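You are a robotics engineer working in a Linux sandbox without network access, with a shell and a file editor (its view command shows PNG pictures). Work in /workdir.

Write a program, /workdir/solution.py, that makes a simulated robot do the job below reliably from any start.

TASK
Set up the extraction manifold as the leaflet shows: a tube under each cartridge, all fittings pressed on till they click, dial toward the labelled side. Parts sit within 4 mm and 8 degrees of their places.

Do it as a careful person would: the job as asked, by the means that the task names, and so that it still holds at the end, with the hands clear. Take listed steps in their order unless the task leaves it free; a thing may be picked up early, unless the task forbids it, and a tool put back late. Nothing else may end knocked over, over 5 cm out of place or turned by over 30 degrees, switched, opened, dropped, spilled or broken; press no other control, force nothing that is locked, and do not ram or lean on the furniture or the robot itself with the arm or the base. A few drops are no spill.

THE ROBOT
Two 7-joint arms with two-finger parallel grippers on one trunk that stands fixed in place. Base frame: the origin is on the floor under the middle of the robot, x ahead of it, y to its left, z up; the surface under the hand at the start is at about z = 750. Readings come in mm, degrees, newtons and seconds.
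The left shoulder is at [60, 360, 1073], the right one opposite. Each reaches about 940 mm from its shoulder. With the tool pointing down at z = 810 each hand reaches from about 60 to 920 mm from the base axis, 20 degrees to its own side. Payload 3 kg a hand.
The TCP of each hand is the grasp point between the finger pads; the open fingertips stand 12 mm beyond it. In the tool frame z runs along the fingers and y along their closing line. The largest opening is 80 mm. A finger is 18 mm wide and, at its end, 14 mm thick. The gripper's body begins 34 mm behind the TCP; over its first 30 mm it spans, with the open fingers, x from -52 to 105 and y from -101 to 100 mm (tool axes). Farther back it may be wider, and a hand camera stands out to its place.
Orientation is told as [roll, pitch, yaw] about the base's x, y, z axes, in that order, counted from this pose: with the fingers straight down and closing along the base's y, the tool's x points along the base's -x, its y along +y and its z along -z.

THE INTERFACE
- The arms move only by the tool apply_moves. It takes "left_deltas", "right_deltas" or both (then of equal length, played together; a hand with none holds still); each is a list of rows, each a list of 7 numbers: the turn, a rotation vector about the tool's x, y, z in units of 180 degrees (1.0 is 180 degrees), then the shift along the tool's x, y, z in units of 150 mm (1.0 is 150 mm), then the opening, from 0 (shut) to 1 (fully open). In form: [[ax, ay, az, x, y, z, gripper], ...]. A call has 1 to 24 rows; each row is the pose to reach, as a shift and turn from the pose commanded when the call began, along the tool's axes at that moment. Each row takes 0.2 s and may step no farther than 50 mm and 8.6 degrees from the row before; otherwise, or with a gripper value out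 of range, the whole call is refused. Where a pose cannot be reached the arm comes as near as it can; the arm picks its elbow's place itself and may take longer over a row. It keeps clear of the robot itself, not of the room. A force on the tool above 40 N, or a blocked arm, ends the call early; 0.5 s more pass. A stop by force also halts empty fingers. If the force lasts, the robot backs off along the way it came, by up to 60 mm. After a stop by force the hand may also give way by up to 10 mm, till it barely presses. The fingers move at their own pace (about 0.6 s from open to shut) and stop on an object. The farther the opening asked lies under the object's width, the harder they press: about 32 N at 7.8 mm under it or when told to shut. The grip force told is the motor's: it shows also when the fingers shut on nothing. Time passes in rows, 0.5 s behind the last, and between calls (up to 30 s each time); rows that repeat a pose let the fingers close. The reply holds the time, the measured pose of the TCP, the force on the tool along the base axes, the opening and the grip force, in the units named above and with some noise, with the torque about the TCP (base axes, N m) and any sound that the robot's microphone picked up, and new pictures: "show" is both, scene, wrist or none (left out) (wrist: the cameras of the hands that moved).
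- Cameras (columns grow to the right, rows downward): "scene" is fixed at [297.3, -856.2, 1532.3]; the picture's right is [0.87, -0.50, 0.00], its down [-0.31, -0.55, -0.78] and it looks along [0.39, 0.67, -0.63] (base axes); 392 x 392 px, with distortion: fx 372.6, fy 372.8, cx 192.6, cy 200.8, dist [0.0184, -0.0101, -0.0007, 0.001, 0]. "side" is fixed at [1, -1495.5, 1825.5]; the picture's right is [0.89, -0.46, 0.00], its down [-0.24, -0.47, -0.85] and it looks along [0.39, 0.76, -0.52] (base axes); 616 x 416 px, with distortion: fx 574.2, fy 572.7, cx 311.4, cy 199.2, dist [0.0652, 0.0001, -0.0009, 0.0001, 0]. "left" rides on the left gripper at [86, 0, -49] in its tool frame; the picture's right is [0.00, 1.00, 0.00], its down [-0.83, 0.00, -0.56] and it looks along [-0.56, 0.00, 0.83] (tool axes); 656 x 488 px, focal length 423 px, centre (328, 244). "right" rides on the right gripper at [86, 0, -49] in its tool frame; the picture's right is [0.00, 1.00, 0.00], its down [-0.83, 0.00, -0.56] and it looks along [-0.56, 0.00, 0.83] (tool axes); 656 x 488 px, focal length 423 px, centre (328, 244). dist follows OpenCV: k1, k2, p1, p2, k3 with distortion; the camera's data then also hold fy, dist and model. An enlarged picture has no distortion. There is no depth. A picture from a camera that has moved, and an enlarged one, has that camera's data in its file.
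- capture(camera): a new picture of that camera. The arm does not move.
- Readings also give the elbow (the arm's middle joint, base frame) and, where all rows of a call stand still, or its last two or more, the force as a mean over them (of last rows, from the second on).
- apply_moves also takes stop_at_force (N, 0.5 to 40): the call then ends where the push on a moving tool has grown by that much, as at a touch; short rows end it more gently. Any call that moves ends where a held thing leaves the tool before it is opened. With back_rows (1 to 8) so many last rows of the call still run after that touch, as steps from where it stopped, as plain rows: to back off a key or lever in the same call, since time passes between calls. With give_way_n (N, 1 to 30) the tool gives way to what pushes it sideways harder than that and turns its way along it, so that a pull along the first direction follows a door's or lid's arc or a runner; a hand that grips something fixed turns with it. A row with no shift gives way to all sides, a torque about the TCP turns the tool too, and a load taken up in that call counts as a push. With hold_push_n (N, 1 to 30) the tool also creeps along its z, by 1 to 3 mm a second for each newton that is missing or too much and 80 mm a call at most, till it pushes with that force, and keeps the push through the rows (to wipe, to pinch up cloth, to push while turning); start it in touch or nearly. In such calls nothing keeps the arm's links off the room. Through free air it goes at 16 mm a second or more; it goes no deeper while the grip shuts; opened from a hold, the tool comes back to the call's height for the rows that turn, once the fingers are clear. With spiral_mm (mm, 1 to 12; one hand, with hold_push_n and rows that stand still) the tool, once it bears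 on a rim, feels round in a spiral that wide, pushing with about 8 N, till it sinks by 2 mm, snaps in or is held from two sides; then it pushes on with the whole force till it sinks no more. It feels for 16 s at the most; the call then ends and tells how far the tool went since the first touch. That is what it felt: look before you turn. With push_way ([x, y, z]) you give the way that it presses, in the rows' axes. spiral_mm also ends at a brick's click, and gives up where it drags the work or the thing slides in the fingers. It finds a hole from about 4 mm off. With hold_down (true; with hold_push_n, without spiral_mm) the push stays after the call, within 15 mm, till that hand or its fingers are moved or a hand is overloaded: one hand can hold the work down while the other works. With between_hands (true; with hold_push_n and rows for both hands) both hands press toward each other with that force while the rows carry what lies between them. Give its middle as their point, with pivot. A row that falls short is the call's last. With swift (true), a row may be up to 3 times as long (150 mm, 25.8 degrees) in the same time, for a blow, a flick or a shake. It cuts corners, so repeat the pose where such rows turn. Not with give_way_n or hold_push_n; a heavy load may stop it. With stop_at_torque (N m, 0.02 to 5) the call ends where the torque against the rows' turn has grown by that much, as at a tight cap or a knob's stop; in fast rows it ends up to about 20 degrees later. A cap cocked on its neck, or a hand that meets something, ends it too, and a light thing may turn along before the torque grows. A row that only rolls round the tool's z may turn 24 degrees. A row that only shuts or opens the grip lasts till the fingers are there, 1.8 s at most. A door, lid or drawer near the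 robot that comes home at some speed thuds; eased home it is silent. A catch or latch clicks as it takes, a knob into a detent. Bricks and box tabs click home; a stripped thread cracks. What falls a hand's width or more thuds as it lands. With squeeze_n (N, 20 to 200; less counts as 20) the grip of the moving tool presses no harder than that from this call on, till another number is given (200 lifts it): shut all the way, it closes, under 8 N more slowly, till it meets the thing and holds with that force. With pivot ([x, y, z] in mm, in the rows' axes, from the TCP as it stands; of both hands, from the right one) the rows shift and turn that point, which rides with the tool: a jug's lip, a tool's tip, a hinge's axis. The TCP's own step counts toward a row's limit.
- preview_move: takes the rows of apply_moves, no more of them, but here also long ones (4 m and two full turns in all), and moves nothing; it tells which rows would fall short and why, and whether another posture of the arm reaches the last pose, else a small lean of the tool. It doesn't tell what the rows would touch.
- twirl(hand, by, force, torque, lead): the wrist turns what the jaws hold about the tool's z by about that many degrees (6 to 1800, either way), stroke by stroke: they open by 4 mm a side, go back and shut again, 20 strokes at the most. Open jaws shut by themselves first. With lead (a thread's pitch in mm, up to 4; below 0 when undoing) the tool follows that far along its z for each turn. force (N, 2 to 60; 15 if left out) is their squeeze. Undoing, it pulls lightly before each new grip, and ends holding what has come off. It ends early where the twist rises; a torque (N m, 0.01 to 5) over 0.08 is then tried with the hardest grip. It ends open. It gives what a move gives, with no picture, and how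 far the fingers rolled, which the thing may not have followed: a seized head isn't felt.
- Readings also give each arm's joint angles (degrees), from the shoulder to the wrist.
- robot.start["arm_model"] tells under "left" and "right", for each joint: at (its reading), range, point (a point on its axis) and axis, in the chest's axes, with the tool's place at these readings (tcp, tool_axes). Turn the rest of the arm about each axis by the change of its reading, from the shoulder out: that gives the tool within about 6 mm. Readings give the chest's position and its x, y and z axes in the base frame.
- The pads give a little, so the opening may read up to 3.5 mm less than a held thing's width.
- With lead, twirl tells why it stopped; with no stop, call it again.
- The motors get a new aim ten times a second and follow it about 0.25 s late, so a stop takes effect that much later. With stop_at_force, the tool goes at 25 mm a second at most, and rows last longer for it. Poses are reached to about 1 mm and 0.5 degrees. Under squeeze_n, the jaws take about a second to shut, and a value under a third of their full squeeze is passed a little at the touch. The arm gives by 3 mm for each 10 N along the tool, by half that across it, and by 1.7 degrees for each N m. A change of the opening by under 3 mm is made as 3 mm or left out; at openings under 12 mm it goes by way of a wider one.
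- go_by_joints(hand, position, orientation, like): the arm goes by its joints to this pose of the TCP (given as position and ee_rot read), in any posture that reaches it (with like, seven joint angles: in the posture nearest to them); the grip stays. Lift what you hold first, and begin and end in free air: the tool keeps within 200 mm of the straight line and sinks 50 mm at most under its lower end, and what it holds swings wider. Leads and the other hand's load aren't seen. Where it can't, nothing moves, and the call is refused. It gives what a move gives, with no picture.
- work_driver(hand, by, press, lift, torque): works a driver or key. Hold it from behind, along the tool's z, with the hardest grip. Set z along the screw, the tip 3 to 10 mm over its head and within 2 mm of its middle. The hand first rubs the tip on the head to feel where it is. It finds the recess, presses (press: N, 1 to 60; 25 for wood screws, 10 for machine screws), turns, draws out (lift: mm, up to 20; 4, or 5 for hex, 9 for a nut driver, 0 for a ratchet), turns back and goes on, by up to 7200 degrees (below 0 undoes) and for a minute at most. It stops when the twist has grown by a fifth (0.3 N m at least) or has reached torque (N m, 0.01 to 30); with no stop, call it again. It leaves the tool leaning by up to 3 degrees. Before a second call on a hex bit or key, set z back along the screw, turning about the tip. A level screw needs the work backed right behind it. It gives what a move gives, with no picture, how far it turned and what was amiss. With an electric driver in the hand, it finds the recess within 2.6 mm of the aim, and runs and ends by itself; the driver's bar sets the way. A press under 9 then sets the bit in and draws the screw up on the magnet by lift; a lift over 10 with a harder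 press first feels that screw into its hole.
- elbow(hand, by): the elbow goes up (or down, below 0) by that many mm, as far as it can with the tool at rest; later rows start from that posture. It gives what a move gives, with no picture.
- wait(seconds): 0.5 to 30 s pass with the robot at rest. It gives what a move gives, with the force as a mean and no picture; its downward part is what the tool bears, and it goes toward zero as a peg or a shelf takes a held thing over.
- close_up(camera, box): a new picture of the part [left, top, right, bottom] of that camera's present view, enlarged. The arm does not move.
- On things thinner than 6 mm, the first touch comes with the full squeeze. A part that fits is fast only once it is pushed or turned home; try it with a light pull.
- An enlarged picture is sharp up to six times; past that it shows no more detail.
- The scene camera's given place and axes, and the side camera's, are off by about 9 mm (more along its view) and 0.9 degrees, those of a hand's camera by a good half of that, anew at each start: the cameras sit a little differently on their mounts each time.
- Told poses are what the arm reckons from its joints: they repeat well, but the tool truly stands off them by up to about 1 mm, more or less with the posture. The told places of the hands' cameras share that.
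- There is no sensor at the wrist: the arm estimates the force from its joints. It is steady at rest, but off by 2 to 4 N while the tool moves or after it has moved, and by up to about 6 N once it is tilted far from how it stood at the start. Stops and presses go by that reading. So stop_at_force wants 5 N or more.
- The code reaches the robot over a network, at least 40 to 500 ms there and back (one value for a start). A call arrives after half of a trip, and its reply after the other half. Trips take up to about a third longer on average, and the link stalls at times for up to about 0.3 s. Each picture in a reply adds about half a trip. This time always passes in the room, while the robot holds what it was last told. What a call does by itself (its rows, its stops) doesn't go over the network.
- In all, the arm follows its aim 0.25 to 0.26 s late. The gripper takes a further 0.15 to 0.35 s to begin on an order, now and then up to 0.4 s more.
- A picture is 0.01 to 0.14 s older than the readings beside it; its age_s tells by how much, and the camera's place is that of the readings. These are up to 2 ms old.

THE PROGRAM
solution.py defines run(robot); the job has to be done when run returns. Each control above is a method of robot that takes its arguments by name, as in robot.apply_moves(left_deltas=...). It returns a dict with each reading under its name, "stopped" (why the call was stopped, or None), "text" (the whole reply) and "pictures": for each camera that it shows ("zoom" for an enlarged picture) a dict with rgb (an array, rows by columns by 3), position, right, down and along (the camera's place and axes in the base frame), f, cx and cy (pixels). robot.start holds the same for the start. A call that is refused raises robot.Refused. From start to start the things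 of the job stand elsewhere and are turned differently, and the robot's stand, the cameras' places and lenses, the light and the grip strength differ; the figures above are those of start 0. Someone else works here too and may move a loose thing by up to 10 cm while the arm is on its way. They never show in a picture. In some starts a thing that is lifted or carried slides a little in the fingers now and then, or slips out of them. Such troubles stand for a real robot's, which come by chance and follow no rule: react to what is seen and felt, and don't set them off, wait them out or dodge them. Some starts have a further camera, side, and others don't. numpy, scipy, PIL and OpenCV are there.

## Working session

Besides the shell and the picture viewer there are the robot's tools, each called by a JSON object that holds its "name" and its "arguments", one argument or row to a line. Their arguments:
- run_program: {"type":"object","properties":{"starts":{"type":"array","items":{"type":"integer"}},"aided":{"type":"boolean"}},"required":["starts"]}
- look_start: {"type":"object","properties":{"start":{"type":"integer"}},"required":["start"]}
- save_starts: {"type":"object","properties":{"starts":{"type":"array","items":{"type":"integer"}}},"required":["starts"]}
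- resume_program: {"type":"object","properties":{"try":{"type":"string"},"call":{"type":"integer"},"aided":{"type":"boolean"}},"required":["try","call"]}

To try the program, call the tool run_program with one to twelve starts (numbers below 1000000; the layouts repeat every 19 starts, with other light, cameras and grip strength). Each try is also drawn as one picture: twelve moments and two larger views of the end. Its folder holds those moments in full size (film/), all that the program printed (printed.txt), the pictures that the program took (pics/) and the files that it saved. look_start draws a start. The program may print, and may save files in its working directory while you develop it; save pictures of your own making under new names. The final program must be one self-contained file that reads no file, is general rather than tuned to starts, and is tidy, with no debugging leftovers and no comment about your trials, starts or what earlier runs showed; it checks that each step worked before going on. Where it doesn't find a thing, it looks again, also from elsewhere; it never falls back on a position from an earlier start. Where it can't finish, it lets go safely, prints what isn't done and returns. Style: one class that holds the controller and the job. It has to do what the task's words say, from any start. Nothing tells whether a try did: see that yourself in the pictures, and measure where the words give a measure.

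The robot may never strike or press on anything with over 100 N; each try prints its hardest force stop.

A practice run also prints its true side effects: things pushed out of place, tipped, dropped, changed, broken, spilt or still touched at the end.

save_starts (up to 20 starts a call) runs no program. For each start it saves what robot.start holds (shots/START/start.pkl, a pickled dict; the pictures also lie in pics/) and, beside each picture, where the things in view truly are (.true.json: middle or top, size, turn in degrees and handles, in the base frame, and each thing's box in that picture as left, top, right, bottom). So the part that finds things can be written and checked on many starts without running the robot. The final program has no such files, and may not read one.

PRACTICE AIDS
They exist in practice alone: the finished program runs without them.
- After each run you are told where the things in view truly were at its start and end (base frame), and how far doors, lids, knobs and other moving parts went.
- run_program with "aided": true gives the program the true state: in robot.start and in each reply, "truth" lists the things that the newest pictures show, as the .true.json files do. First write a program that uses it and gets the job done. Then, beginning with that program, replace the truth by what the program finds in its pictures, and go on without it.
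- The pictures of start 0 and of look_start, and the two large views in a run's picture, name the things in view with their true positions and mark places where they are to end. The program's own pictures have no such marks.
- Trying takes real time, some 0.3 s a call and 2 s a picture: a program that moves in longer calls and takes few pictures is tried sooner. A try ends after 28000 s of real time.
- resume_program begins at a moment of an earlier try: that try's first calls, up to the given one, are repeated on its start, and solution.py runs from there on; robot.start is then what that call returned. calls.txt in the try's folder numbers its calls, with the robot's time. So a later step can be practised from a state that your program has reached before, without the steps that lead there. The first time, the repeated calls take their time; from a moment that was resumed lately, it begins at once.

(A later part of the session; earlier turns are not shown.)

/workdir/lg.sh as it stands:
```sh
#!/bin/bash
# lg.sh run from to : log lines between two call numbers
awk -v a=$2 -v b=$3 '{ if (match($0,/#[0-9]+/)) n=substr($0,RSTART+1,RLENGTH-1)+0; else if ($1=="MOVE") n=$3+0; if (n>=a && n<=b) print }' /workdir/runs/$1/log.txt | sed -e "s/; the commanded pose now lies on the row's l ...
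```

{"name": "run_program", "arguments": {
  "starts": [190,191,192,193,194,195,196,197,198,199,200,201]
}}

```text
start 190: the program ran to its end; ended at 1381 s after 709 calls; force stops 0; side effects: none; picture: runs/030_start190/film.png
truly, at the start (base frame, mm): glass manifold tank middle [772.0, -186.0, 811.0], turned -94.0 degrees; white tube carrier middle [681.0, -486.0, 805.0], turned -93.0 degrees; white manifold lid middle [796.0, -493.0, 775.0], turned -93.0 degrees; amber test tube middle [796.0, 194.0, 804.0], turned -90.0 degrees; amber test tube middle [796.0, 152.0, 804.0], turned -90.0 degrees; amber test tube middle [796.0, 110.0, 804.0], turned -90.0 degrees; amber test tube middle [796.0, 68.0, 804.0], turned -90.0 degrees; amber test tube middle [796.0, 26.0, 804.0], turned -90.0 degrees; blue stopcock middle [662.0, 274.0, 755.0], turned 30.0 degrees; green sorbent cartridge middle [587.0, -226.0, 759.0], turned -54.0 degrees; blue stopcock middle [595.0, 26.0, 755.0], turned -19.0 degrees; green sorbent cartridge middle [587.0, 83.0, 759.0], turned -179.0 degrees; blue stopcock middle [622.0, 159.0, 755.0], turned 12.0 degrees; green sorbent cartridge middle [730.0, 110.0, 792.0], turned -90.0 degrees; blue stopcock middle [637.0, -125.0, 755.0], turned 107.0 degrees; green sorbent cartridge middle [730.0, 68.0, 792.0], turned -90.0 degrees
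truly, at the end (base frame, mm): glass manifold tank middle [746.0, -192.0, 811.0], turned -94.0 degrees; white tube carrier middle [745.0, -204.0, 809.0], turned -93.0 degrees; white manifold lid middle [746.0, -203.0, 885.0], turned -94.0 degrees; amber test tube middle [742.0, -258.0, 812.0], turned -78.0 degrees; amber test tube middle [743.0, -230.0, 812.0], turned -78.0 degrees; amber test tube middle [746.0, -179.0, 812.0], turned 160.0 degrees; amber test tube middle [748.0, -151.0, 812.0], turned -48.0 degrees; amber test tube middle [749.0, -124.0, 812.0], turned -63.0 degrees; blue stopcock middle [739.0, -256.0, 902.0], turned -94.0 degrees; green sorbent cartridge middle [748.0, -178.0, 950.0], turned -125.0 degrees; blue stopcock middle [744.0, -178.0, 902.0], turned -94.0 degrees; green sorbent cartridge middle [745.0, -228.0, 950.0], turned 70.0 degrees; blue stopcock middle [741.0, -228.0, 902.0], turned -94.0 degrees; green sorbent cartridge middle [743.0, -256.0, 950.0], turned -79.0 degrees; blue stopcock middle [748.0, -122.0, 902.0], turned -94.0 degrees; green sorbent cartridge middle [750.0, -150.0, 950.0], turned -96.0 degrees
DONE t1381

start 191: the program ran to its end; ended at 1174 s after 618 calls; force stops 0; side effects: none; picture: runs/030_start191/film.png
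truly, at the start (base frame, mm): glass manifold tank middle [770.0, -300.0, 811.0], turned -90.0 degrees; white tube carrier middle [680.0, -619.0, 805.0], turned -84.0 degrees; white manifold lid middle [794.0, -608.0, 775.0], turned -84.0 degrees; amber test tube middle [796.0, 94.0, 804.0], turned -90.0 degrees; amber test tube middle [796.0, 52.0, 804.0], turned -90.0 degrees; amber test tube middle [796.0, 10.0, 804.0], turned -90.0 degrees; amber test tube middle [796.0, -32.0, 804.0], turned -90.0 degrees; amber test tube middle [796.0, -74.0, 804.0], turned -90.0 degrees; blue stopcock middle [776.0, -164.0, 755.0], turned -29.0 degrees; green sorbent cartridge middle [589.0, 161.0, 759.0], turned -40.0 degrees; blue stopcock middle [600.0, 79.0, 755.0], turned 15.0 degrees; green sorbent cartridge middle [587.0, -7.0, 759.0], turned -35.0 degrees; blue stopcock middle [667.0, -305.0, 755.0], turned 167.0 degrees; green sorbent cartridge middle [730.0, 10.0, 792.0], turned -90.0 degrees; blue stopcock middle [686.0, 143.0, 755.0], turned -101.0 degrees; green sorbent cartridge middle [730.0, -32.0, 792.0], turned -90.0 degrees
truly, at the end (base frame, mm): glass manifold tank middle [760.0, -301.0, 811.0], turned -90.0 degrees; white tube carrier middle [762.0, -312.0, 809.0], turned -90.0 degrees; white manifold lid middle [761.0, -311.0, 885.0], turned -90.0 degrees; amber test tube middle [762.0, -366.0, 812.0], turned -31.0 degrees; amber test tube middle [762.0, -338.0, 812.0], turned -31.0 degrees; amber test tube middle [762.0, -288.0, 812.0], turned 150.0 degrees; amber test tube middle [762.0, -260.0, 812.0], turned -59.0 degrees; amber test tube middle [762.0, -232.0, 812.0], turned -75.0 degrees; blue stopcock middle [758.0, -230.0, 902.0],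 turned -95.0 degrees; green sorbent cartridge middle [761.0, -335.0, 950.0], turned -138.0 degrees; blue stopcock middle [758.0, -336.0, 903.0], turned -91.0 degrees; green sorbent cartridge middle [761.0, -286.0, 950.0], turned -109.0 degrees; blue stopcock middle [758.0, -258.0, 903.0], turned -86.0 degrees; green sorbent cartridge middle [761.0, -364.0, 950.0], turned -62.0 degrees; blue stopcock middle [757.0, -364.0, 902.0], turned -90.0 degrees; green sorbent cartridge middle [761.0, -258.0, 950.0], turned -104.0 degrees
DONE t1174

start 192: the program ran to its end; ended at 1169 s after 567 calls; force stops 0; side effects: none; picture: runs/030_start192/film.png
truly, at the start (base frame, mm): glass manifold tank middle [671.0, -225.0, 811.0], turned -91.0 degrees; white tube carrier middle [563.0, -502.0, 805.0], turned -88.0 degrees; white manifold lid middle [678.0, -498.0, 775.0], turned -88.0 degrees; amber test tube middle [696.0, 194.0, 804.0], turned -90.0 degrees; amber test tube middle [696.0, 152.0, 804.0], turned -90.0 degrees; amber test tube middle [696.0, 110.0, 804.0], turned -90.0 degrees; amber test tube middle [696.0, 68.0, 804.0], turned -90.0 degrees; amber test tube middle [696.0, 26.0, 804.0], turned -90.0 degrees; blue stopcock middle [669.0, 250.0, 755.0], turned 59.0 degrees; green sorbent cartridge middle [481.0, -72.0, 759.0], turned 6.0 degrees; blue stopcock middle [494.0, 2.0, 755.0], turned -118.0 degrees; green sorbent cartridge middle [480.0, -118.0, 759.0], turned 173.0 degrees; blue stopcock middle [521.0, -301.0, 755.0], turned -108.0 degrees; green sorbent cartridge middle [630.0, 110.0, 792.0], turned -90.0 degrees; blue stopcock middle [459.0, 131.0, 755.0], turned -175.0 degrees; green sorbent cartridge middle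 [630.0, 68.0, 792.0], turned -90.0 degrees
truly, at the end (base frame, mm): glass manifold tank middle [672.0, -225.0, 811.0], turned -91.0 degrees; white tube carrier middle [672.0, -237.0, 809.0], turned -91.0 degrees; white manifold lid middle [673.0, -235.0, 885.0], turned -91.0 degrees; amber test tube middle [670.0, -291.0, 812.0], turned -45.0 degrees; amber test tube middle [671.0, -263.0, 812.0], turned -45.0 degrees; amber test tube middle [672.0, -212.0, 812.0], turned -136.0 degrees; amber test tube middle [673.0, -185.0, 812.0], turned -76.0 degrees; amber test tube middle [674.0, -157.0, 812.0], turned -76.0 degrees; blue stopcock middle [668.0, -288.0, 902.0], turned -91.0 degrees; green sorbent cartridge middle [673.0, -210.0, 950.0], turned -138.0 degrees; blue stopcock middle [670.0, -183.0, 902.0], turned -90.0 degrees; green sorbent cartridge middle [672.0, -260.0, 950.0], turned -155.0 degrees; blue stopcock middle [671.0, -154.0, 902.0], turned -91.0 degrees; green sorbent cartridge middle [671.0, -288.0, 950.0], turned -62.0 degrees; blue stopcock middle [668.0, -260.0, 902.0], turned -91.0 degrees; green sorbent cartridge middle [674.0, -183.0, 950.0], turned -107.0 degrees
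DONE t1169

start 193: the program ran to its end; ended at 1274 s after 769 calls; force stops 0; side effects: none; picture: runs/030_start193/film.png
truly, at the start (base frame, mm): glass manifold tank middle [666.0, -155.0, 811.0], turned -88.0 degrees; white tube carrier middle [577.0, -438.0, 805.0], turned -89.0 degrees; white manifold lid middle [692.0, -437.0, 775.0], turned -89.0 degrees; amber test tube middle [696.0, 244.0, 804.0], turned -90.0 degrees; amber test tube middle [696.0, 202.0, 804.0], turned -90.0 degrees; amber test tube middle [696.0, 160.0, 804.0], turned -90.0 degrees; amber test tube middle [696.0, 118.0, 804.0], turned -90.0 degrees; amber test tube middle [696.0, 76.0, 804.0], turned -90.0 degrees; blue stopcock middle [515.0, 240.0, 755.0], turned -2.0 degrees; green sorbent cartridge middle [464.0, 268.0, 759.0], turned 99.0 degrees; blue stopcock middle [553.0, -116.0, 755.0], turned 116.0 degrees; green sorbent cartridge middle [474.0, 129.0, 759.0], turned 50.0 degrees; blue stopcock middle [465.0, 29.0, 755.0], turned -19.0 degrees; green sorbent cartridge middle [630.0, 160.0, 792.0], turned -90.0 degrees; blue stopcock middle [511.0, -44.0, 755.0], turned 131.0 degrees; green sorbent cartridge middle [630.0, 118.0, 792.0], turned -90.0 degrees
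truly, at the end (base frame, mm): glass manifold tank middle [667.0, -155.0, 811.0], turned -88.0 degrees; white tube carrier middle [667.0, -168.0, 809.0], turned -88.0 degrees; white manifold lid middle [668.0, -166.0, 885.0], turned -88.0 degrees; amber test tube middle [668.0, -221.0, 812.0], turned -87.0 degrees; amber test tube middle [668.0, -193.0, 812.0], turned -58.0 degrees; amber test tube middle [666.0, -143.0, 812.0], turned -103.0 degrees; amber test tube middle [666.0, -114.0, 812.0], turned -89.0 degrees; amber test tube middle [665.0, -87.0, 812.0], turned -74.0 degrees; blue stopcock middle [666.0, -219.0, 902.0], turned -89.0 degrees; green sorbent cartridge middle [670.0, -191.0, 950.0], turned 91.0 degrees; blue stopcock middle [662.0, -85.0, 903.0], turned -90.0 degrees; green sorbent cartridge middle [667.0, -141.0, 950.0], turned 61.0 degrees; blue stopcock middle [663.0, -113.0, 902.0], turned -87.0 degrees; green sorbent cartridge middle [670.0, -219.0, 950.0], turned -47.0 degrees; blue stopcock middle [664.0, -141.0, 903.0], turned -88.0 degrees; green sorbent cartridge middle [666.0, -113.0, 950.0], turned -104.0 degrees
TROUBLE step 9 call 304 a thing has slipped out of the jaws
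TROUBLE step 11 call 421 a thing has slipped out of the jaws
TROUBLE step 18 call 631 the gauge does not go in
TROUBLE step 18 call 673 the gauge does not go in
TROUBLE step 18 call 682 a thing has slipped out of the jaws
TROUBLE step 18 call 698 no gauge is to be seen
TROUBLE step 18 call 714 no gauge is to be seen
TROUBLE step 18 call 730 no gauge is to be seen
TROUBLE step 18 call 748 no gauge is to be seen
TROUBLE step 18 call 766 no gauge is to be seen
FAILED gave up step 18 t1274

start 194: the program ran to its end; ended at 1010 s after 597 calls; force stops 0; side effects: none; picture: runs/030_start194/film.png
truly, at the start (base frame, mm): glass manifold tank middle [566.0, -205.0, 811.0], turned -90.0 degrees; white tube carrier middle [467.0, -526.0, 805.0], turned -93.0 degrees; white manifold lid middle [582.0, -532.0, 775.0], turned -93.0 degrees; amber test tube middle [596.0, 194.0, 804.0], turned -90.0 degrees; amber test tube middle [596.0, 152.0, 804.0], turned -90.0 degrees; amber test tube middle [596.0, 110.0, 804.0], turned -90.0 degrees; amber test tube middle [596.0, 68.0, 804.0], turned -90.0 degrees; amber test tube middle [596.0, 26.0, 804.0], turned -90.0 degrees; blue stopcock middle [385.0, 25.0, 755.0], turned 14.0 degrees; green sorbent cartridge middle [369.0, 78.0, 759.0], turned 30.0 degrees; blue stopcock middle [379.0, 143.0, 755.0], turned -44.0 degrees; green sorbent cartridge middle [443.0, 235.0, 759.0], turned -153.0 degrees; blue stopcock middle [418.0, -73.0, 755.0], turned 18.0 degrees; green sorbent cartridge middle [530.0, 110.0, 792.0], turned -90.0 degrees; blue stopcock middle [481.0, -91.0, 755.0], turned 164.0 degrees; green sorbent cartridge middle [530.0, 68.0, 792.0], turned -90.0 degrees
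truly, at the end (base frame, mm): glass manifold tank middle [566.0, -205.0, 811.0], turned -90.0 degrees; white tube carrier middle [567.0, -216.0, 809.0], turned -90.0 degrees; white manifold lid middle [567.0, -215.0, 885.0], turned -90.0 degrees; amber test tube middle [566.0, -269.0, 812.0], turned -90.0 degrees; amber test tube middle [567.0, -241.0, 812.0], turned -91.0 degrees; amber test tube middle [567.0, -192.0, 812.0], turned -90.0 degrees; amber test tube middle [567.0, -163.0, 812.0], turned -90.0 degrees; amber test tube middle [568.0, -135.0, 812.0], turned -75.0 degrees; blue stopcock middle [564.0, -268.0, 903.0], turned -91.0 degrees; green sorbent cartridge middle [567.0, -189.0, 950.0], turned 116.0 degrees; blue stopcock middle [564.0, -189.0, 903.0], turned -93.0 degrees; green sorbent cartridge middle [567.0, -267.0, 950.0], turned 14.0 degrees; blue stopcock middle [564.0, -239.0, 903.0], turned -95.0 degrees; green sorbent cartridge middle [568.0, -239.0, 950.0], turned 173.0 degrees; blue stopcock middle [564.0, -133.0, 903.0], turned -93.0 degrees; green sorbent cartridge middle [567.0, -161.0, 950.0], turned -108.0 degrees
TROUBLE step 8 call 203 the stopcock does not go in
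DONE t1010

start 195: the program ran to its end; ended at 1389 s after 756 calls; force stops 0; side effects: none; picture: runs/030_start195/film.png
truly, at the start (base frame, mm): glass manifold tank middle [617.0, -87.0, 811.0], turned -94.0 degrees; white tube carrier middle [525.0, -395.0, 805.0], turned -95.0 degrees; white manifold lid middle [640.0, -404.0, 775.0], turned -95.0 degrees; amber test tube middle [646.0, 294.0, 804.0], turned -90.0 degrees; amber test tube middle [646.0, 252.0, 804.0], turned -90.0 degrees; amber test tube middle [646.0, 210.0, 804.0], turned -90.0 degrees; amber test tube middle [646.0, 168.0, 804.0], turned -90.0 degrees; amber test tube middle [646.0, 126.0, 804.0], turned -90.0 degrees; blue stopcock middle [446.0, 257.0, 755.0], turned 95.0 degrees; green sorbent cartridge middle [607.0, 350.0, 759.0], turned -165.0 degrees; blue stopcock middle [395.0, 185.0, 755.0], turned 167.0 degrees; green sorbent cartridge middle [442.0, 87.0, 759.0], turned -49.0 degrees; blue stopcock middle [445.0, -15.0, 755.0], turned 14.0 degrees; green sorbent cartridge middle [580.0, 210.0, 792.0], turned -90.0 degrees; blue stopcock middle [465.0, 130.0, 755.0], turned -17.0 degrees; green sorbent cartridge middle [580.0, 168.0, 792.0], turned -90.0 degrees
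truly, at the end (base frame, mm): glass manifold tank middle [618.0, -87.0, 811.0], turned -94.0 degrees; white tube carrier middle [616.0, -98.0, 809.0], turned -94.0 degrees; white manifold lid middle [604.0, -639.0, 771.0], turned 178.0 degrees; amber test tube middle [612.0, -150.0, 812.0], turned -109.0 degrees; amber test tube middle [614.0, -123.0, 812.0], turned -139.0 degrees; amber test tube middle [618.0, -72.0, 812.0], turned -109.0 degrees; amber test tube middle [620.0, -45.0, 812.0], turned -95.0 degrees; amber test tube middle [621.0, -17.0, 812.0], turned -94.0 degrees; blue stopcock middle [551.0, -633.0, 789.0], turned 176.0 degrees; green sorbent cartridge middle [607.0, 350.0, 759.0], turned -165.0 degrees; blue stopcock middle [685.0, -639.0, 790.0], turned 174.0 degrees; green sorbent cartridge middle [582.0, 126.0, 792.0], turned -163.0 degrees; blue stopcock middle [629.0, -636.0, 789.0], turned 176.0 degrees; green sorbent cartridge middle [582.0, 210.0, 792.0], turned -90.0 degrees; blue stopcock middle [579.0, -634.0, 789.0], turned 177.0 degrees; green sorbent cartridge middle [659.0, -643.0, 840.0], turned 157.0 degrees
TROUBLE step 12 call 371 the plug is not where it should be
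TROUBLE step 14 call 470 the cartridge is not where it should be
TROUBLE step 14 call 513 the stopcock is not where it was
TROUBLE step 14 call 550 the stopcock is not where it was
TROUBLE step 14 call 587 the cartridge is not seen in the jaws
TROUBLE step 14 call 627 the stopcock is not where it was
TROUBLE step 14 call 670 the stopcock is not where it was
TROUBLE step 14 call 707 the stopcock is not where it was
TROUBLE step 14 call 742 the stopcock is not where it was
FAILED gave up step 14 t1388

start 196: the program ran to its end; ended at 1377 s after 726 calls; force stops 0; side effects: none; picture: runs/030_start196/film.png
truly, at the start (base frame, mm): glass manifold tank middle [623.0, -220.0, 811.0], turned -94.0 degrees; white tube carrier middle [516.0, -510.0, 805.0], turned -90.0 degrees; white manifold lid middle [631.0, -509.0, 775.0], turned -90.0 degrees; amber test tube middle [646.0, 194.0, 804.0], turned -90.0 degrees; amber test tube middle [646.0, 152.0, 804.0], turned -90.0 degrees; amber test tube middle [646.0, 110.0, 804.0], turned -90.0 degrees; amber test tube middle [646.0, 68.0, 804.0], turned -90.0 degrees; amber test tube middle [646.0, 26.0, 804.0], turned -90.0 degrees; blue stopcock middle [424.0, 232.0, 755.0], turned -141.0 degrees; green sorbent cartridge middle [626.0, 273.0, 759.0], turned 165.0 degrees; blue stopcock middle [493.0, 262.0, 755.0], turned 131.0 degrees; green sorbent cartridge middle [439.0, -203.0, 759.0], turned -167.0 degrees; blue stopcock middle [436.0, 160.0, 755.0], turned -20.0 degrees; green sorbent cartridge middle [580.0, 110.0, 792.0], turned -90.0 degrees; blue stopcock middle [553.0, 272.0, 755.0], turned -88.0 degrees; green sorbent cartridge middle [580.0, 68.0, 792.0], turned -90.0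 degrees
truly, at the end (base frame, mm): glass manifold tank middle [624.0, -220.0, 811.0], turned -94.0 degrees; white tube carrier middle [625.0, -233.0, 809.0], turned -94.0 degrees; white manifold lid middle [624.0, -231.0, 885.0], turned -94.0 degrees; amber test tube middle [621.0, -287.0, 812.0], turned -79.0 degrees; amber test tube middle [623.0, -258.0, 812.0], turned -93.0 degrees; amber test tube middle [627.0, -208.0, 812.0], turned -99.0 degrees; amber test tube middle [628.0, -180.0, 812.0], turned -79.0 degrees; amber test tube middle [630.0, -152.0, 812.0], turned -78.0 degrees; blue stopcock middle [622.0, -205.0, 903.0], turned -93.0 degrees; green sorbent cartridge middle [623.0, -256.0, 950.0], turned 114.0 degrees; blue stopcock middle [617.0, -283.0, 902.0], turned -94.0 degrees; green sorbent cartridge middle [626.0, -205.0, 950.0], turned 71.0 degrees; blue stopcock middle [624.0, -178.0, 902.0], turned -90.0 degrees; green sorbent cartridge middle [621.0, -283.0, 950.0], turned -52.0 degrees; blue stopcock middle [619.0, -255.0, 903.0], turned -93.0 degrees; green sorbent cartridge middle [628.0, -178.0, 950.0], turned -107.0 degrees
TROUBLE step 0 call 20 the plug is not where it should be
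TROUBLE step 11 call 417 the stopcock is not seen in the jaws
TROUBLE step 11 call 418 a thing has slipped out of the jaws
TROUBLE step 18 call 679 the gauge does not go in
DONE t1377

start 197: the program ran to its end; ended at 1025 s after 535 calls; force stops 0; side effects: none; picture: runs/030_start197/film.png
truly, at the start (base frame, mm): glass manifold tank middle [720.0, -273.0, 811.0], turned -90.0 degrees; white tube carrier middle [635.0, -558.0, 805.0], turned -88.0 degrees; white manifold lid middle [750.0, -553.0, 775.0], turned -88.0 degrees; amber test tube middle [746.0, 144.0, 804.0], turned -90.0 degrees; amber test tube middle [746.0, 102.0, 804.0], turned -90.0 degrees; amber test tube middle [746.0, 60.0, 804.0], turned -90.0 degrees; amber test tube middle [746.0, 18.0, 804.0], turned -90.0 degrees; amber test tube middle [746.0, -24.0, 804.0], turned -90.0 degrees; blue stopcock middle [673.0, 233.0, 755.0], turned 140.0 degrees; green sorbent cartridge middle [553.0, -25.0, 763.0], turned -172.0 degrees; blue stopcock middle [529.0, 159.0, 755.0], turned -148.0 degrees; green sorbent cartridge middle [550.0, 225.0, 759.0], turned -41.0 degrees; blue stopcock middle [596.0, -266.0, 755.0], turned 101.0 degrees; green sorbent cartridge middle [680.0, 60.0, 792.0], turned -90.0 degrees; blue stopcock middle [613.0, -207.0, 755.0], turned 36.0 degrees; green sorbent cartridge middle [680.0, 18.0, 792.0], turned -90.0 degrees
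truly, at the end (base frame, mm): glass manifold tank middle [721.0, -273.0, 811.0], turned -90.0 degrees; white tube carrier middle [720.0, -284.0, 809.0], turned -90.0 degrees; white manifold lid middle [722.0, -283.0, 885.0], turned -90.0 degrees; amber test tube middle [721.0, -338.0, 812.0], turned -59.0 degrees; amber test tube middle [721.0, -310.0, 812.0], turned -60.0 degrees; amber test tube middle [720.0, -260.0, 812.0], turned 137.0 degrees; amber test tube middle [720.0, -232.0, 812.0], turned -75.0 degrees; amber test tube middle [720.0, -204.0, 812.0], turned -75.0 degrees; blue stopcock middle [719.0, -336.0, 902.0], turned -90.0 degrees; green sorbent cartridge middle [722.0, -258.0, 950.0], turned -107.0 degrees; blue stopcock middle [719.0, -308.0, 903.0], turned -90.0 degrees; green sorbent cartridge middle [722.0, -307.0, 950.0], turned 127.0 degrees; blue stopcock middle [719.0, -230.0, 903.0], turned -89.0 degrees; green sorbent cartridge middle [722.0, -336.0, 950.0], turned -63.0 degrees; blue stopcock middle [719.0, -202.0, 902.0], turned -89.0 degrees; green sorbent cartridge middle [722.0, -229.0, 950.0], turned -91.0 degrees
DONE t1025

start 198: the program ran to its end; ended at 951 s after 585 calls; force stops 0; side effects: none; picture: runs/030_start198/film.png
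truly, at the start (base frame, mm): glass manifold tank middle [770.0, -250.0, 811.0], turned -90.0 degrees; white tube carrier middle [661.0, -550.0, 805.0], turned -92.0 degrees; white manifold lid middle [776.0, -555.0, 775.0], turned -92.0 degrees; amber test tube middle [796.0, 144.0, 804.0], turned -90.0 degrees; amber test tube middle [796.0, 102.0, 804.0], turned -90.0 degrees; amber test tube middle [796.0, 60.0, 804.0], turned -90.0 degrees; amber test tube middle [796.0, 18.0, 804.0], turned -90.0 degrees; amber test tube middle [796.0, -24.0, 804.0], turned -90.0 degrees; blue stopcock middle [559.0, 95.0, 755.0], turned 129.0 degrees; green sorbent cartridge middle [629.0, -211.0, 759.0], turned 63.0 degrees; blue stopcock middle [647.0, -307.0, 755.0], turned 17.0 degrees; green sorbent cartridge middle [755.0, 208.0, 759.0], turned 151.0 degrees; blue stopcock middle [593.0, -42.0, 755.0], turned 75.0 degrees; green sorbent cartridge middle [730.0, 60.0, 792.0], turned -90.0 degrees; blue stopcock middle [685.0, 198.0, 755.0], turned -148.0 degrees; green sorbent cartridge middle [730.0, 18.0, 792.0], turned -90.0 degrees
truly, at the end (base frame, mm): glass manifold tank middle [754.0, -253.0, 811.0], turned -90.0 degrees; white tube carrier middle [755.0, -264.0, 809.0], turned -90.0 degrees; white manifold lid middle [755.0, -265.0, 885.0], turned -90.0 degrees; amber test tube middle [755.0, -317.0, 812.0], turned -29.0 degrees; amber test tube middle [755.0, -290.0, 812.0], turned -44.0 degrees; amber test tube middle [755.0, -239.0, 812.0], turned 150.0 degrees; amber test tube middle [755.0, -211.0, 812.0], turned -46.0 degrees; amber test tube middle [754.0, -183.0, 812.0], turned -61.0 degrees; blue stopcock middle [751.0, -318.0, 903.0], turned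 -90.0 degrees; green sorbent cartridge middle [755.0, -318.0, 950.0], turned 178.0 degrees; blue stopcock middle [752.0, -184.0, 902.0], turned -91.0 degrees; green sorbent cartridge middle [755.0, -290.0, 950.0], turned 33.0 degrees; blue stopcock middle [751.0, -290.0, 902.0], turned -90.0 degrees; green sorbent cartridge middle [755.0, -240.0, 950.0], turned -92.0 degrees; blue stopcock middle [752.0, -212.0, 902.0], turned -89.0 degrees; green sorbent cartridge middle [755.0, -212.0, 950.0], turned -106.0 degrees
DONE t951

start 199: the program ran to its end; ended at 1150 s after 649 calls; force stops 0; side effects: none; picture: runs/030_start199/film.png
truly, at the start (base frame, mm): glass manifold tank middle [668.0, -291.0, 811.0], turned -93.0 degrees; white tube carrier middle [582.0, -645.0, 805.0], turned -71.0 degrees; white manifold lid middle [691.0, -607.0, 775.0], turned -71.0 degrees; amber test tube middle [696.0, 94.0, 804.0], turned -90.0 degrees; amber test tube middle [696.0, 52.0, 804.0], turned -90.0 degrees; amber test tube middle [696.0, 10.0, 804.0], turned -90.0 degrees; amber test tube middle [696.0, -32.0, 804.0], turned -90.0 degrees; amber test tube middle [696.0, -74.0, 804.0], turned -90.0 degrees; blue stopcock middle [646.0, 182.0, 755.0], turned -161.0 degrees; green sorbent cartridge middle [509.0, -31.0, 763.0], turned 70.0 degrees; blue stopcock middle [582.0, 149.0, 755.0], turned -47.0 degrees; green sorbent cartridge middle [502.0, 122.0, 759.0], turned 21.0 degrees; blue stopcock middle [495.0, -51.0, 755.0], turned -91.0 degrees; green sorbent cartridge middle [630.0, 10.0, 792.0], turned -90.0 degrees; blue stopcock middle [478.0, -106.0, 755.0], turned 157.0 degrees; green sorbent cartridge middle [630.0, -32.0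, 792.0], turned -90.0 degrees
truly, at the end (base frame, mm): glass manifold tank middle [669.0, -291.0, 811.0], turned -93.0 degrees; white tube carrier middle [669.0, -304.0, 809.0], turned -93.0 degrees; white manifold lid middle [670.0, -301.0, 885.0], turned -93.0 degrees; amber test tube middle [667.0, -357.0, 812.0], turned -64.0 degrees; amber test tube middle [668.0, -329.0, 812.0], turned -79.0 degrees; amber test tube middle [671.0, -278.0, 812.0], turned -93.0 degrees; amber test tube middle [672.0, -251.0, 812.0], turned -121.0 degrees; amber test tube middle [673.0, -223.0, 812.0], turned -79.0 degrees; blue stopcock middle [669.0, -248.0, 902.0], turned -91.0 degrees; green sorbent cartridge middle [671.0, -276.0, 950.0], turned -80.0 degrees; blue stopcock middle [665.0, -326.0, 902.0], turned -93.0 degrees; green sorbent cartridge middle [669.0, -326.0, 950.0], turned 147.0 degrees; blue stopcock middle [664.0, -354.0, 902.0], turned -92.0 degrees; green sorbent cartridge middle [667.0, -354.0, 950.0], turned -49.0 degrees; blue stopcock middle [668.0, -276.0, 902.0], turned -94.0 degrees; green sorbent cartridge middle [673.0, -248.0, 950.0], turned -93.0 degrees
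DONE t1150

start 200: the program ran to its end; ended at 1368 s after 696 calls; force stops 0; side effects: none; picture: runs/030_start200/film.png
truly, at the start (base frame, mm): glass manifold tank middle [667.0, -257.0, 811.0], turned -81.0 degrees; white tube carrier middle [586.0, -568.0, 805.0], turned -85.0 degrees; white manifold lid middle [700.0, -558.0, 775.0], turned -85.0 degrees; amber test tube middle [696.0, 144.0, 804.0], turned -90.0 degrees; amber test tube middle [696.0, 102.0, 804.0], turned -90.0 degrees; amber test tube middle [696.0, 60.0, 804.0], turned -90.0 degrees; amber test tube middle [696.0, 18.0, 804.0], turned -90.0 degrees; amber test tube middle [696.0, -24.0, 804.0], turned -90.0 degrees; blue stopcock middle [474.0, 43.0, 755.0], turned -148.0 degrees; green sorbent cartridge middle [479.0, -154.0, 759.0], turned 1.0 degrees; blue stopcock middle [498.0, -239.0, 755.0], turned 18.0 degrees; green sorbent cartridge middle [647.0, -102.0, 759.0], turned -2.0 degrees; blue stopcock middle [563.0, -234.0, 755.0], turned 54.0 degrees; green sorbent cartridge middle [630.0, 60.0, 792.0], turned -90.0 degrees; blue stopcock middle [541.0, -120.0, 755.0], turned 160.0 degrees; green sorbent cartridge middle [630.0, 18.0, 792.0], turned -90.0 degrees
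truly, at the end (base frame, mm): glass manifold tank middle [668.0, -257.0, 811.0], turned -81.0 degrees; white tube carrier middle [669.0, -268.0, 809.0], turned -81.0 degrees; white manifold lid middle [670.0, -268.0, 885.0], turned -81.0 degrees; amber test tube middle [678.0, -321.0, 812.0], turned -53.0 degrees; amber test tube middle [674.0, -294.0, 812.0], turned -66.0 degrees; amber test tube middle [665.0, -243.0, 812.0], turned 129.0 degrees; amber test tube middle [661.0, -217.0, 812.0], turned -66.0 degrees; amber test tube middle [657.0, -188.0, 812.0], turned -66.0 degrees; blue stopcock middle [655.0, -188.0, 902.0], turned -79.0 degrees; green sorbent cartridge middle [666.0, -243.0, 950.0], turned -123.0 degrees; blue stopcock middle [671.0, -293.0, 902.0], turned -79.0 degrees; green sorbent cartridge middle [674.0, -293.0, 950.0], turned 57.0 degrees; blue stopcock middle [659.0, -216.0, 902.0], turned -80.0 degrees; green sorbent cartridge middle [678.0, -320.0, 950.0], turned -39.0 degrees; blue stopcock middle [663.0, -244.0, 902.0], turned -77.0 degrees; green sorbent cartridge middle [662.0, -215.0, 950.0], turned -98.0 degrees
TROUBLE step 10 call 388 the stopcock is not where it should be
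DONE t1368

start 201: the program ran to its end; ended at 1014 s after 627 calls; force stops 0; side effects: none; picture: runs/030_start201/film.png
truly, at the start (base frame, mm): glass manifold tank middle [618.0, -150.0, 811.0], turned -91.0 degrees; white tube carrier middle [531.0, -450.0, 805.0], turned -90.0 degrees; white manifold lid middle [646.0, -451.0, 775.0], turned -90.0 degrees; amber test tube middle [646.0, 244.0, 804.0], turned -90.0 degrees; amber test tube middle [646.0, 202.0, 804.0], turned -90.0 degrees; amber test tube middle [646.0, 160.0, 804.0], turned -90.0 degrees; amber test tube middle [646.0, 118.0, 804.0], turned -90.0 degrees; amber test tube middle [646.0, 76.0, 804.0], turned -90.0 degrees; blue stopcock middle [445.0, 191.0, 755.0], turned -44.0 degrees; green sorbent cartridge middle [617.0, 324.0, 759.0], turned -25.0 degrees; blue stopcock middle [434.0, 9.0, 755.0], turned 113.0 degrees; green sorbent cartridge middle [556.0, 298.0, 759.0], turned 135.0 degrees; blue stopcock middle [467.0, -154.0, 755.0], turned -173.0 degrees; green sorbent cartridge middle [580.0, 160.0, 792.0], turned -90.0 degrees; blue stopcock middle [529.0, -48.0, 755.0], turned 69.0 degrees; green sorbent cartridge middle [580.0, 118.0, 792.0], turned -90.0 degrees
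truly, at the end (base frame, mm): glass manifold tank middle [618.0, -150.0, 811.0], turned -91.0 degrees; white tube carrier middle [619.0, -159.0, 809.0], turned -92.0 degrees; white manifold lid middle [619.0, -160.0, 885.0], turned -91.0 degrees; amber test tube middle [618.0, -211.0, 812.0], turned -76.0 degrees; amber test tube middle [618.0, -183.0, 812.0], turned -92.0 degrees; amber test tube middle [620.0, -133.0, 812.0], turned -107.0 degrees; amber test tube middle [621.0, -106.0, 812.0], turned -92.0 degrees; amber test tube middle [622.0, -78.0, 812.0], turned -77.0 degrees; blue stopcock middle [615.0, -185.0, 902.0], turned -92.0 degrees; green sorbent cartridge middle [618.0, -185.0, 950.0], turned 42.0 degrees; blue stopcock middle [614.0, -213.0, 902.0], turned -93.0 degrees; green sorbent cartridge middle [619.0, -135.0, 950.0], turned 35.0 degrees; blue stopcock middle [617.0, -79.0, 902.0], turned -92.0 degrees; green sorbent cartridge middle [618.0, -213.0, 950.0], turned -155.0 degrees; blue stopcock middle [616.0, -135.0, 902.0], turned -95.0 degrees; green sorbent cartridge middle [620.0, -107.0, 950.0], turned -95.0 degrees
TROUBLE step 0 call 75 a thing has slipped out of the jaws
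DONE t1014
```

```bash
cd /workdir; W=150 ./lg.sh 030_start195 448 490 | grep -v joints
```

```text
 #449 t826 r n2 p[623.9 -15.3 981.5] F[ 0.7 -0.7 -0.3] o14.2 g45 
 fit v450 cartridge 0.86 d[-0. 0.1 -0. ] r[0.1 0. 0. ]
 fit v450 stopcock 0.77 d[-0.2 -0.2 0. ] r[-0. 0. -0.9]
 #451 t832 r n24 {F24} p[624.4 -15.3 969. ] F[ 1.7 -0.9 2. ] o14.2 g46 stopped in row 24: FORCE {'heard': 'snap'}
 #452 t833 r n1 p[623.7 -15.8 968.2] F[ 0.9 -0.7 -0.8] o37.3 g0 
 #453 t834 r n4 p[ 623.7 -15.6 1013.7] F[ 1. -1.1 -0.9] o37.3 g0 
 fit v454 cartridge 0.89 d[ 0.2 -0.1 0.2] r[-0.1 0.3 0.5]
MOVE call 454 t834 step 14: cartridge 2 right 90/0>86/0 to stopcock 4 [ 0. 0. 29.] cost 0.1 
 #455 t839 r n13 sw p[580. 167.8 869.4] F[ 1.4 -0.6 -0.1] o26.3 g0 
 fit v456 cartridge 0.87 d[0.5 0.1 0. ] r[0.2 0.1 0.1]
 #457 t841 r n3 p[580.9 168.2 836.1] F[0.3 0.5 1.1] o26.3 g0 
 #458 t843 r n5 {F10} p[581.5 168.9 809.7] F[0.4 0.3 0.4] o26.3 g0 
 #459 t844 r n1 p[581.5 168.9 809.9] F[0.3 0.6 0.4] o14.6 g45 
 #460 t850 r n24 sw p[ 624.2 -43.7 1044.5] F[ 1.2 0.6 -0.8] o14.4 g45 
 #461 t852 r n2 sw p[624.3 -44. 992.7] F[ 1.6 0.5 -0.1] o14.4 g45 
 fit v462 cartridge 0.28 d[-0.1 0.2 -0.1] r[ 0.2 0.1 -0. ]
 fit v462 cartridge 0.81 d[ -0.3 0.4 -10.6] r[0.7 0.3 3. ]
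 fit v462 cartridge 0.80 d[-0.1 0.1 -0.2] r[-0.1 0.2 1.3]
MOVE call 462 t852 step 14: cartridge 2 right 86/0>81/1 to stopcock 4 [ 0. 0. 29.] cost 0.0 
 #463 t856 r n11 sw p[ 623.7 -43.1 1006.7] F[ 0.5 -0.1 -0.5] o14.4 g46 
 fit v464 cartridge 0.75 d[-0.3 0.2 0.3] r[0.1 0.2 0. ]
 fit v464 stopcock 0.73 d[-1.5 0.4 0. ] r[-0. -0. -0.2]
 #465 t858 r n2 p[621.4 -41.9 994.2] F[-0.1 0.1 -1.2] o14.4 g45 
 fit v466 cartridge 0.80 d[-0.1 0. -0.2] r[0. 0.1 0. ]
 fit v466 stopcock 0.74 d[-1.6 0.3 0. ] r[-0. -0. -0.6]
 #467 t864 r n24 {F24} p[622.4 -42. 981. ] F[-0.2 -1.5 3.5] o14.4 g45 stopped in row 22: FORCE {'heard': 'snap'}
 #468 t865 r n1 p[621.6 -41.9 979.6] F[-0.3 -0.6 0.3] o37.3 g0 
 #469 t867 r n4 p[ 621.2 -42. 1024.2] F[-0.4 -0.9 -3.4] o37.4 g0 
 fit v470 cartridge 0.07 d[ 0.3 -0.6 -0.3] r[ 0. 0. -0.]
 fit v470 cartridge 0.08 d[ 2.1 -0.6 -0. ] r[ 0. 0.1 -0.1]
TROUBLE step 14 call 470 the cartridge is not where it should be
 #471 t872 r n22 sw p[ 250. -679.6 1099.9] F[ 1.5 0.3 -2.6] o37.4 g0 
 #472 t875 l n10 sw p[ 430.5 116.2 1135. ] F[-0.5 2.5 1.4] o79.6 g0 {'heard': 'thud, thud'}
 #475 t879 l n6 sw p[ 525.1 273.4 1077.9] F[ 0.1 0.9 -0.8] o79.6 g0 
 #478 t882 l n8 sw p[ 579.5 95.9 1072.9] F[-1.3 3.1 0.2] o79.6 g0 
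 #481 t885 l n5 sw p[ 521. -27. 1085.6] F[0.2 1.3 1.2] o79.6 g0 
 #484 t894 l n21 sw p[ 251.6 660.4 1102.4] F[-0.1 2.1 -0.4] o79.6 g0 
 found {'tube': 5, 'cartridge': 4, 'stopcock': 5, 'plug': 1, 'gauge': 1, 'rack': 1, 'tank': 1, 'lid': 1, 'carrier': 1}
MOVE call 484 t894 step 14: cartridge 4 right 131/51>-15/-36 to rack [68. 42. 4.] cost 1.2 
 #485 t896 r n2 sw p[ 502.3 -564.1 1137.4] F[ 0. -1.3 1.2] o26.5 g0 
 #486 t900 r go_by n0 p[ 389.5 125.7 1137. ] F[ 1.7 -3.3 1. ] o26.5 g0 
 #487 t903 r n9 sw p[397.6 137.7 805.9] F[ 0.2 -2.3 1.8] o26.5 g0 
 fit v488 cartridge 0.83 d[-0.7 -0.2 0. ] r[-0. -0. -0.2]
 #489 t904 r n3 p[415.8 117.5 785.1] F[ 0.4 -2.8 -0.1] o26.5 g0 
 #490 t906 r n5 {F10} p[428.6 103.1 769.2] F[ 1.3 -1.9 1.3] o26.5 g0 
```

```bash
cd /workdir; W=150 ./lg.sh 030_start193 608 690 | grep -v 'joints\| l n'; cat o1.txt o2.txt | grep -c .;  cat o1.txt o2.txt | grep 'FAIL\|CRASH'
```

```text
 #608 t1000 r n1 p[630.7 160.6 810.2] F[ 1.3 -1.4 -1.3] o14.3 g36 
 #609 t1006 r n24 sw p[ 657.7 -132. 1064.7] F[-0.6 -1.5 0.1] o14.3 g36 
 #610 t1008 r n9 sw p[ 668.3 -218. 993.7] F[-0.3 -0.1 -0.4] o14.3 g36 
 fit v611 cartridge 0.34 d[-0. -0.4 -0.5] r[-0.4 0.1 0. ]
 fit v611 cartridge 0.85 d[ 0.1 0.2 -8.5] r[ 0.4 -0. 1.3]
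 fit v611 cartridge 0.82 d[ 0. 0.1 -0.4] r[-0.3 0. -0.2]
MOVE call 611 t1008 step 17: cartridge 3 right 75/0>89/0 to stopcock 3 [ 0. 0. 29.] cost 0.0 
 #612 t1012 r n13 sw p[ 670.4 -217.1 1007.1] F[-0.7 -1.7 -0.8] o14.3 g36 
 fit v613 cartridge 0.84 d[ 0. -0. -1.2] r[ 0. 0. -0.]
 fit v613 stopcock 0.71 d[-0. 0.2 0. ] r[-0. -0. -0.9]
 #614 t1014 r n2 p[ 670.5 -217.2 993.1] F[ 0.4 -1.2 -1.8] o14.3 g36 
 fit v615 cartridge 0.79 d[-0.3 -0. 0.8] r[-0. 0.1 -0.1]
 fit v615 stopcock 0.71 d[-0.2 0.2 0. ] r[-0. -0. -1.3]
 #616 t1019 r n24 {F24} p[ 670.5 -217.9 981. ] F[-0.3 -0.7 1.7] o14.3 g36 stopped in row 22: FORCE {'heard': 'snap'}
 #617 t1020 r n1 p[ 669. -217.6 979.7] F[ 0.3 -0.6 -0.3] o37.2 g0 
 #618 t1021 r n4 p[ 670.1 -218.1 1025.8] F[ 0.4 -1.9 -0.8] o37.2 g0 
 fit v619 cartridge 0.87 d[-0.4 -1. 0.2] r[-0.2 0.1 -0.1]
MOVE call 619 t1021 step 18: gauge 1 right 30/8>2/8 to lid [37. 0. 21.] cost 0.8 
 #620 t1026 r n13 sw p[708.1 45.2 888.1] F[-0.8 -2.2 1.2] o52.4 g0 
 fit v621 gauge 0.76 d[-1. -0.7 -0.1] r[-0.1 0.3 -0.8]
 #622 t1028 r n3 p[704.1 41.5 854.6] F[ 1.1 -0.2 0.4] o52.4 g0 
 #623 t1029 r n5 {F10} p[700.9 40.8 827.9] F[-0.1 -1.8 0.6] o52.4 g0 
 #624 t1031 r n1 p[701.3 40.5 828.4] F[ 0.4 -0.6 0.1] o40.9 g36 
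 #625 t1037 r n24 sw p[ 711.9 -164.3 970.1] F[ 0.4 -1.8 -1.3] o40.6 g36 
 #626 t1037 r n1 sw p[ 711.5 -163.7 956.1] F[ 1.7 -1.3 -0.8] o40.6 g35 
 fit v627 gauge 0.68 d[ 0.7 -0.1 -0.3] r[ 0. -0.9 0. ]
 fit v627 lid 0.70 d[ 0.1 -1.3 0. ] r[-0. 0. -0.]
 #628 t1039 r n2 p[ 712.7 -164.9 942.3] F[-0.1 -1.1 -1.2] o40.6 g36 
 fit v629 gauge 0.72 d[-0. 0.3 0.1] r[-0.1 0.1 -0.7]
 fit v629 lid 0.74 d[ 0. -1.3 0.1] r[-0. 0. -0.]
 #630 t1042 r n24 {F24} p[ 712.7 -164. 938.6] F[ 1.3 -3.3 0. ] o40.6 g36 stopped in row 14: FORCE 
 #631 t1043 r n1 p[ 710.9 -164.7 951.7] F[ 0.1 -1.7 -0.6] o40.6 g36 
TROUBLE step 18 call 631 the gauge does not go in
 #632 t1044 r n1 p[ 710.7 -164.7 953.3] F[-0.3 -0.9 -1. ] o40.6 g35 
 #633 t1049 r n24 sw p[696.3 43.2 922.1] F[-0.2 -1.2 -1.9] o40.6 g35 
 #634 t1050 r n2 sw p[695.9 42.7 882.4] F[-0.4 -2.2 -0.1] o40.6 g35 
 fit v635 gauge 0.61 d[ 0.2 -1. 1.8] r[-1.6 0.1 0.9]
 fit v635 gauge 0.62 d[ 0.2 -0.9 4.7] r[-2.2 0.2 0.5]
 fit v635 gauge 0.60 d[ 0.1 -0.1 0. ] r[0. 0. 0.1]
 fit v635 rack 0.57 d[0. 1. 0.] r[-0. -0. -0.]
 #636 t1054 r n5 p[695.6 45.6 840.9] F[-0.9 -0.3 0.6] o40.6 g35 
 fit v637 gauge 0.60 d[ 0. -0.8 -0.8] r[-0.7 -0.1 -0.4]
 fit v637 gauge 0.61 d[ 0. -0.5 2.2] r[-0.8 -0. -0.6]
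 fit v637 gauge 0.62 d[ 0. -0.3 0.1] r[-0.2 0. 0.1]
 fit v637 rack 0.58 d[0.2 0.9 0. ] r[ 0. 0. -0.]
 #638 t1055 r n3 p[696.4 44.9 838. ] F[-3.1 -1.1 8.5] o40.6 g35 {'T': [-0.03, 0.29, 0.04]}
 #639 t1056 r n1 p[696.7 44.9 838.1] F[-1.3 0. 3.5] o40.6 g35 
 #640 t1068 r n4 {'hold_push_n': 8, 'spiral_mm': 4} p[692.3 47.7 827.5] F[-0.1 -0.4 -2.1] o40.6 g35 stopped in row 4: it sank and bears again, or is h
 #641 t1069 r n1 p[692.3 47.8 827.5] F[-0.7 -1.1 0.2] o40.6 g35 
 #642 t1071 r n1 p[692.9 46.8 826.6] F[-0.2 0.5 -3.6] o63.8 g0 
 #643 t1072 r n4 p[693.5 47.3 871.3] F[-0.1 -0.2 -0.1] o63.8 g0 
 fit v644 gauge 0.81 d[ 1. 0.2 -0.2] r[ 0. 0. -0.5]
 #645 t1078 r n24 sw p[ 257.5 -680.8 1101.5] F[ 0.4 0. -1.1] o63.8 g0 
 #646 t1079 r n3 sw p[ 250. -680.7 1101.1] F[ 0.8 -0.3 -1. ] o63.8 g0 
 found {'tube': 5, 'cartridge': 5, 'stopcock': 5, 'plug': 1, 'gauge': 1, 'rack': 1, 'tank': 1, 'lid': 1, 'carrier': 1}
MOVE call 659 t1095 step 18: gauge 1 right 85/15r-16>-2/15r-16 to lid [37. 0. 21.] cost 1.5 
 #660 t1101 r n20 sw p[680.4 53.8 883.6] F[ 1.3 -1.4 0.5] o51.8 g0 
 fit v661 gauge 0.76 d[ 0.1 -0.5 -0.2] r[-0. -0.1 0.7]
 #662 t1102 r n3 p[690.8 43.9 851.7] F[ 1.6 0. -0.7] o51.8 g0 
 #663 t1104 r n5 {F10} p[697.8 37.2 830.2] F[ 0.8 0.2 -1. ] o51.8 g0 
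 #664 t1106 r n1 p[697.8 37. 829.9] F[ 1. 0.1 -0.9] o40.6 g36 
 #665 t1112 r n24 sw p[ 705.4 -161.3 1034.3] F[ 0.1 -1.2 -0.3] o37.8 g36 
 #666 t1113 r n5 sw p[ 706.1 -164. 960.4] F[ 0.6 -2.2 5.3] o37.8 g36 {'T': [0.15, 0.1, 0.11]}
 fit v667 gauge 0.14 d[-0.3 -0.5 -1.4] r[-0.2 -0.2 -0.6]
 fit v667 gauge 0.74 d[ -3.2 -4.6 -16.9] r[-0.1 2.7 -0.7]
 fit v667 gauge 0.71 d[-0.1 -0.3 -0.5] r[-0.1 0.5 -0.2]
MOVE call 667 t1113 step 18: gauge 1 right -2/15r-15>-1/13r-15 to lid [37. 0. 21.] cost 0.1 
 #668 t1117 r n11 sw p[ 705.4 -159. 975.8] F[-0.4 -0.8 -0.9] o37.8 g36 
 fit v669 gauge 0.65 d[ 0.1 0.1 -0. ] r[ 0.1 -0. 0.5]
 fit v669 lid 0.69 d[-0.1 -0.4 0. ] r[0. 0. 0.]
 #670 t1118 r n2 p[ 705.8 -158.8 964.7] F[ 0.8 -1.2 0. ] o37.8 g36 
 fit v671 gauge 0.72 d[ 0.2 -0.2 -0.6] r[ 0. -0.2 0.3]
 fit v671 lid 0.69 d[-0.2 -0.5 -0. ] r[0. 0. 0.]
 #672 t1122 r n24 {F24} p[ 707.8 -158.7 960.2] F[1.3 0.5 2.3] o37.8 g36 stopped in row 16: FORCE 
 #673 t1123 r n1 p[ 703.8 -158.6 974.8] F[ 0.1 0.4 -1.9] o37.8 g36 
TROUBLE step 18 call 673 the gauge does not go in
 #674 t1124 r n1 p[ 704. -158.6 975.3] F[ 0.5 0.9 -1.7] o37.8 g36 
 #675 t1129 r n24 sw p[690.8 38.5 921.1] F[ 1.6 -0.4 -1.2] o37.8 g36 
 #676 t1130 r n1 sw p[691. 38.4 907.1] F[ 0.8 0. -1.3] o37.8 g35 
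 fit v677 gauge 0.56 d[-0.2 -2.3 1.3] r[-2.1 -0.1 -0.7]
 fit v677 gauge 0.70 d[-1.1 -3.3 4.5] r[-4.6 -0.1 -2.2]
 fit v677 gauge 0.65 d[-0.2 -0. 0.9] r[ 0.6 -0. 0.1]
 fit v677 rack 0.50 d[ 1.1 0.5 -0. ] r[-0. -0. -0.]
 #678 t1132 r n5 p[693.1 38.1 863.3] F[ 1.7 -1.2 -1.8] o37.8 g36 
 fit v679 gauge 0.66 d[-0.7 -1.3 1.1] r[-1.3 0.1 -1.1]
 fit v679 rack 0.44 d[0.3 0.5 0. ] r[-0. 0. -0.1]
 #680 t1134 r n3 p[693.3 38.8 859. ] F[-1.3 -1.6 6.5] o37.8 g36 {'T': [-0.05, -0.02, 0.08]}
 #681 t1135 r n1 p[693.2 38.7 859.1] F[ 0.6 -0.4 2.4] o37.8 g35 
 #682 t1144 r n4 {'hold_push_n': 8, 'spiral_mm': 4} p[690.3 40.5 870.5] F[1.4 1. 3.2] o0.0 g28 stopped in row 4: the held thing left the tool {'the ri
TROUBLE step 18 call 682 a thing has slipped out of the jaws
 #683 t1144 r n1 p[690.2 40.6 870.5] F[1.4 1. 3.4] o0.0 g27 
 #684 t1150 r n24 sw p[ 249.2 -679.8 1100.1] F[ 0.9 -2.7 -1.1] o0.0 g28 
 #685 t1151 r n2 sw p[ 249.7 -679.9 1099.9] F[ 1. -2.8 -0.6] o0.0 g28 
38
1 d -97,-7 t56 38 FAIL no stopcock can be reached    3.6 -208.4    5.7 lean  89.9 to   76.4 
14 d -67,-23 t176 42 FAIL no stopcock can be reached  -77.6 -222.1    5.4 lean  89.9 to  -45.3 
```

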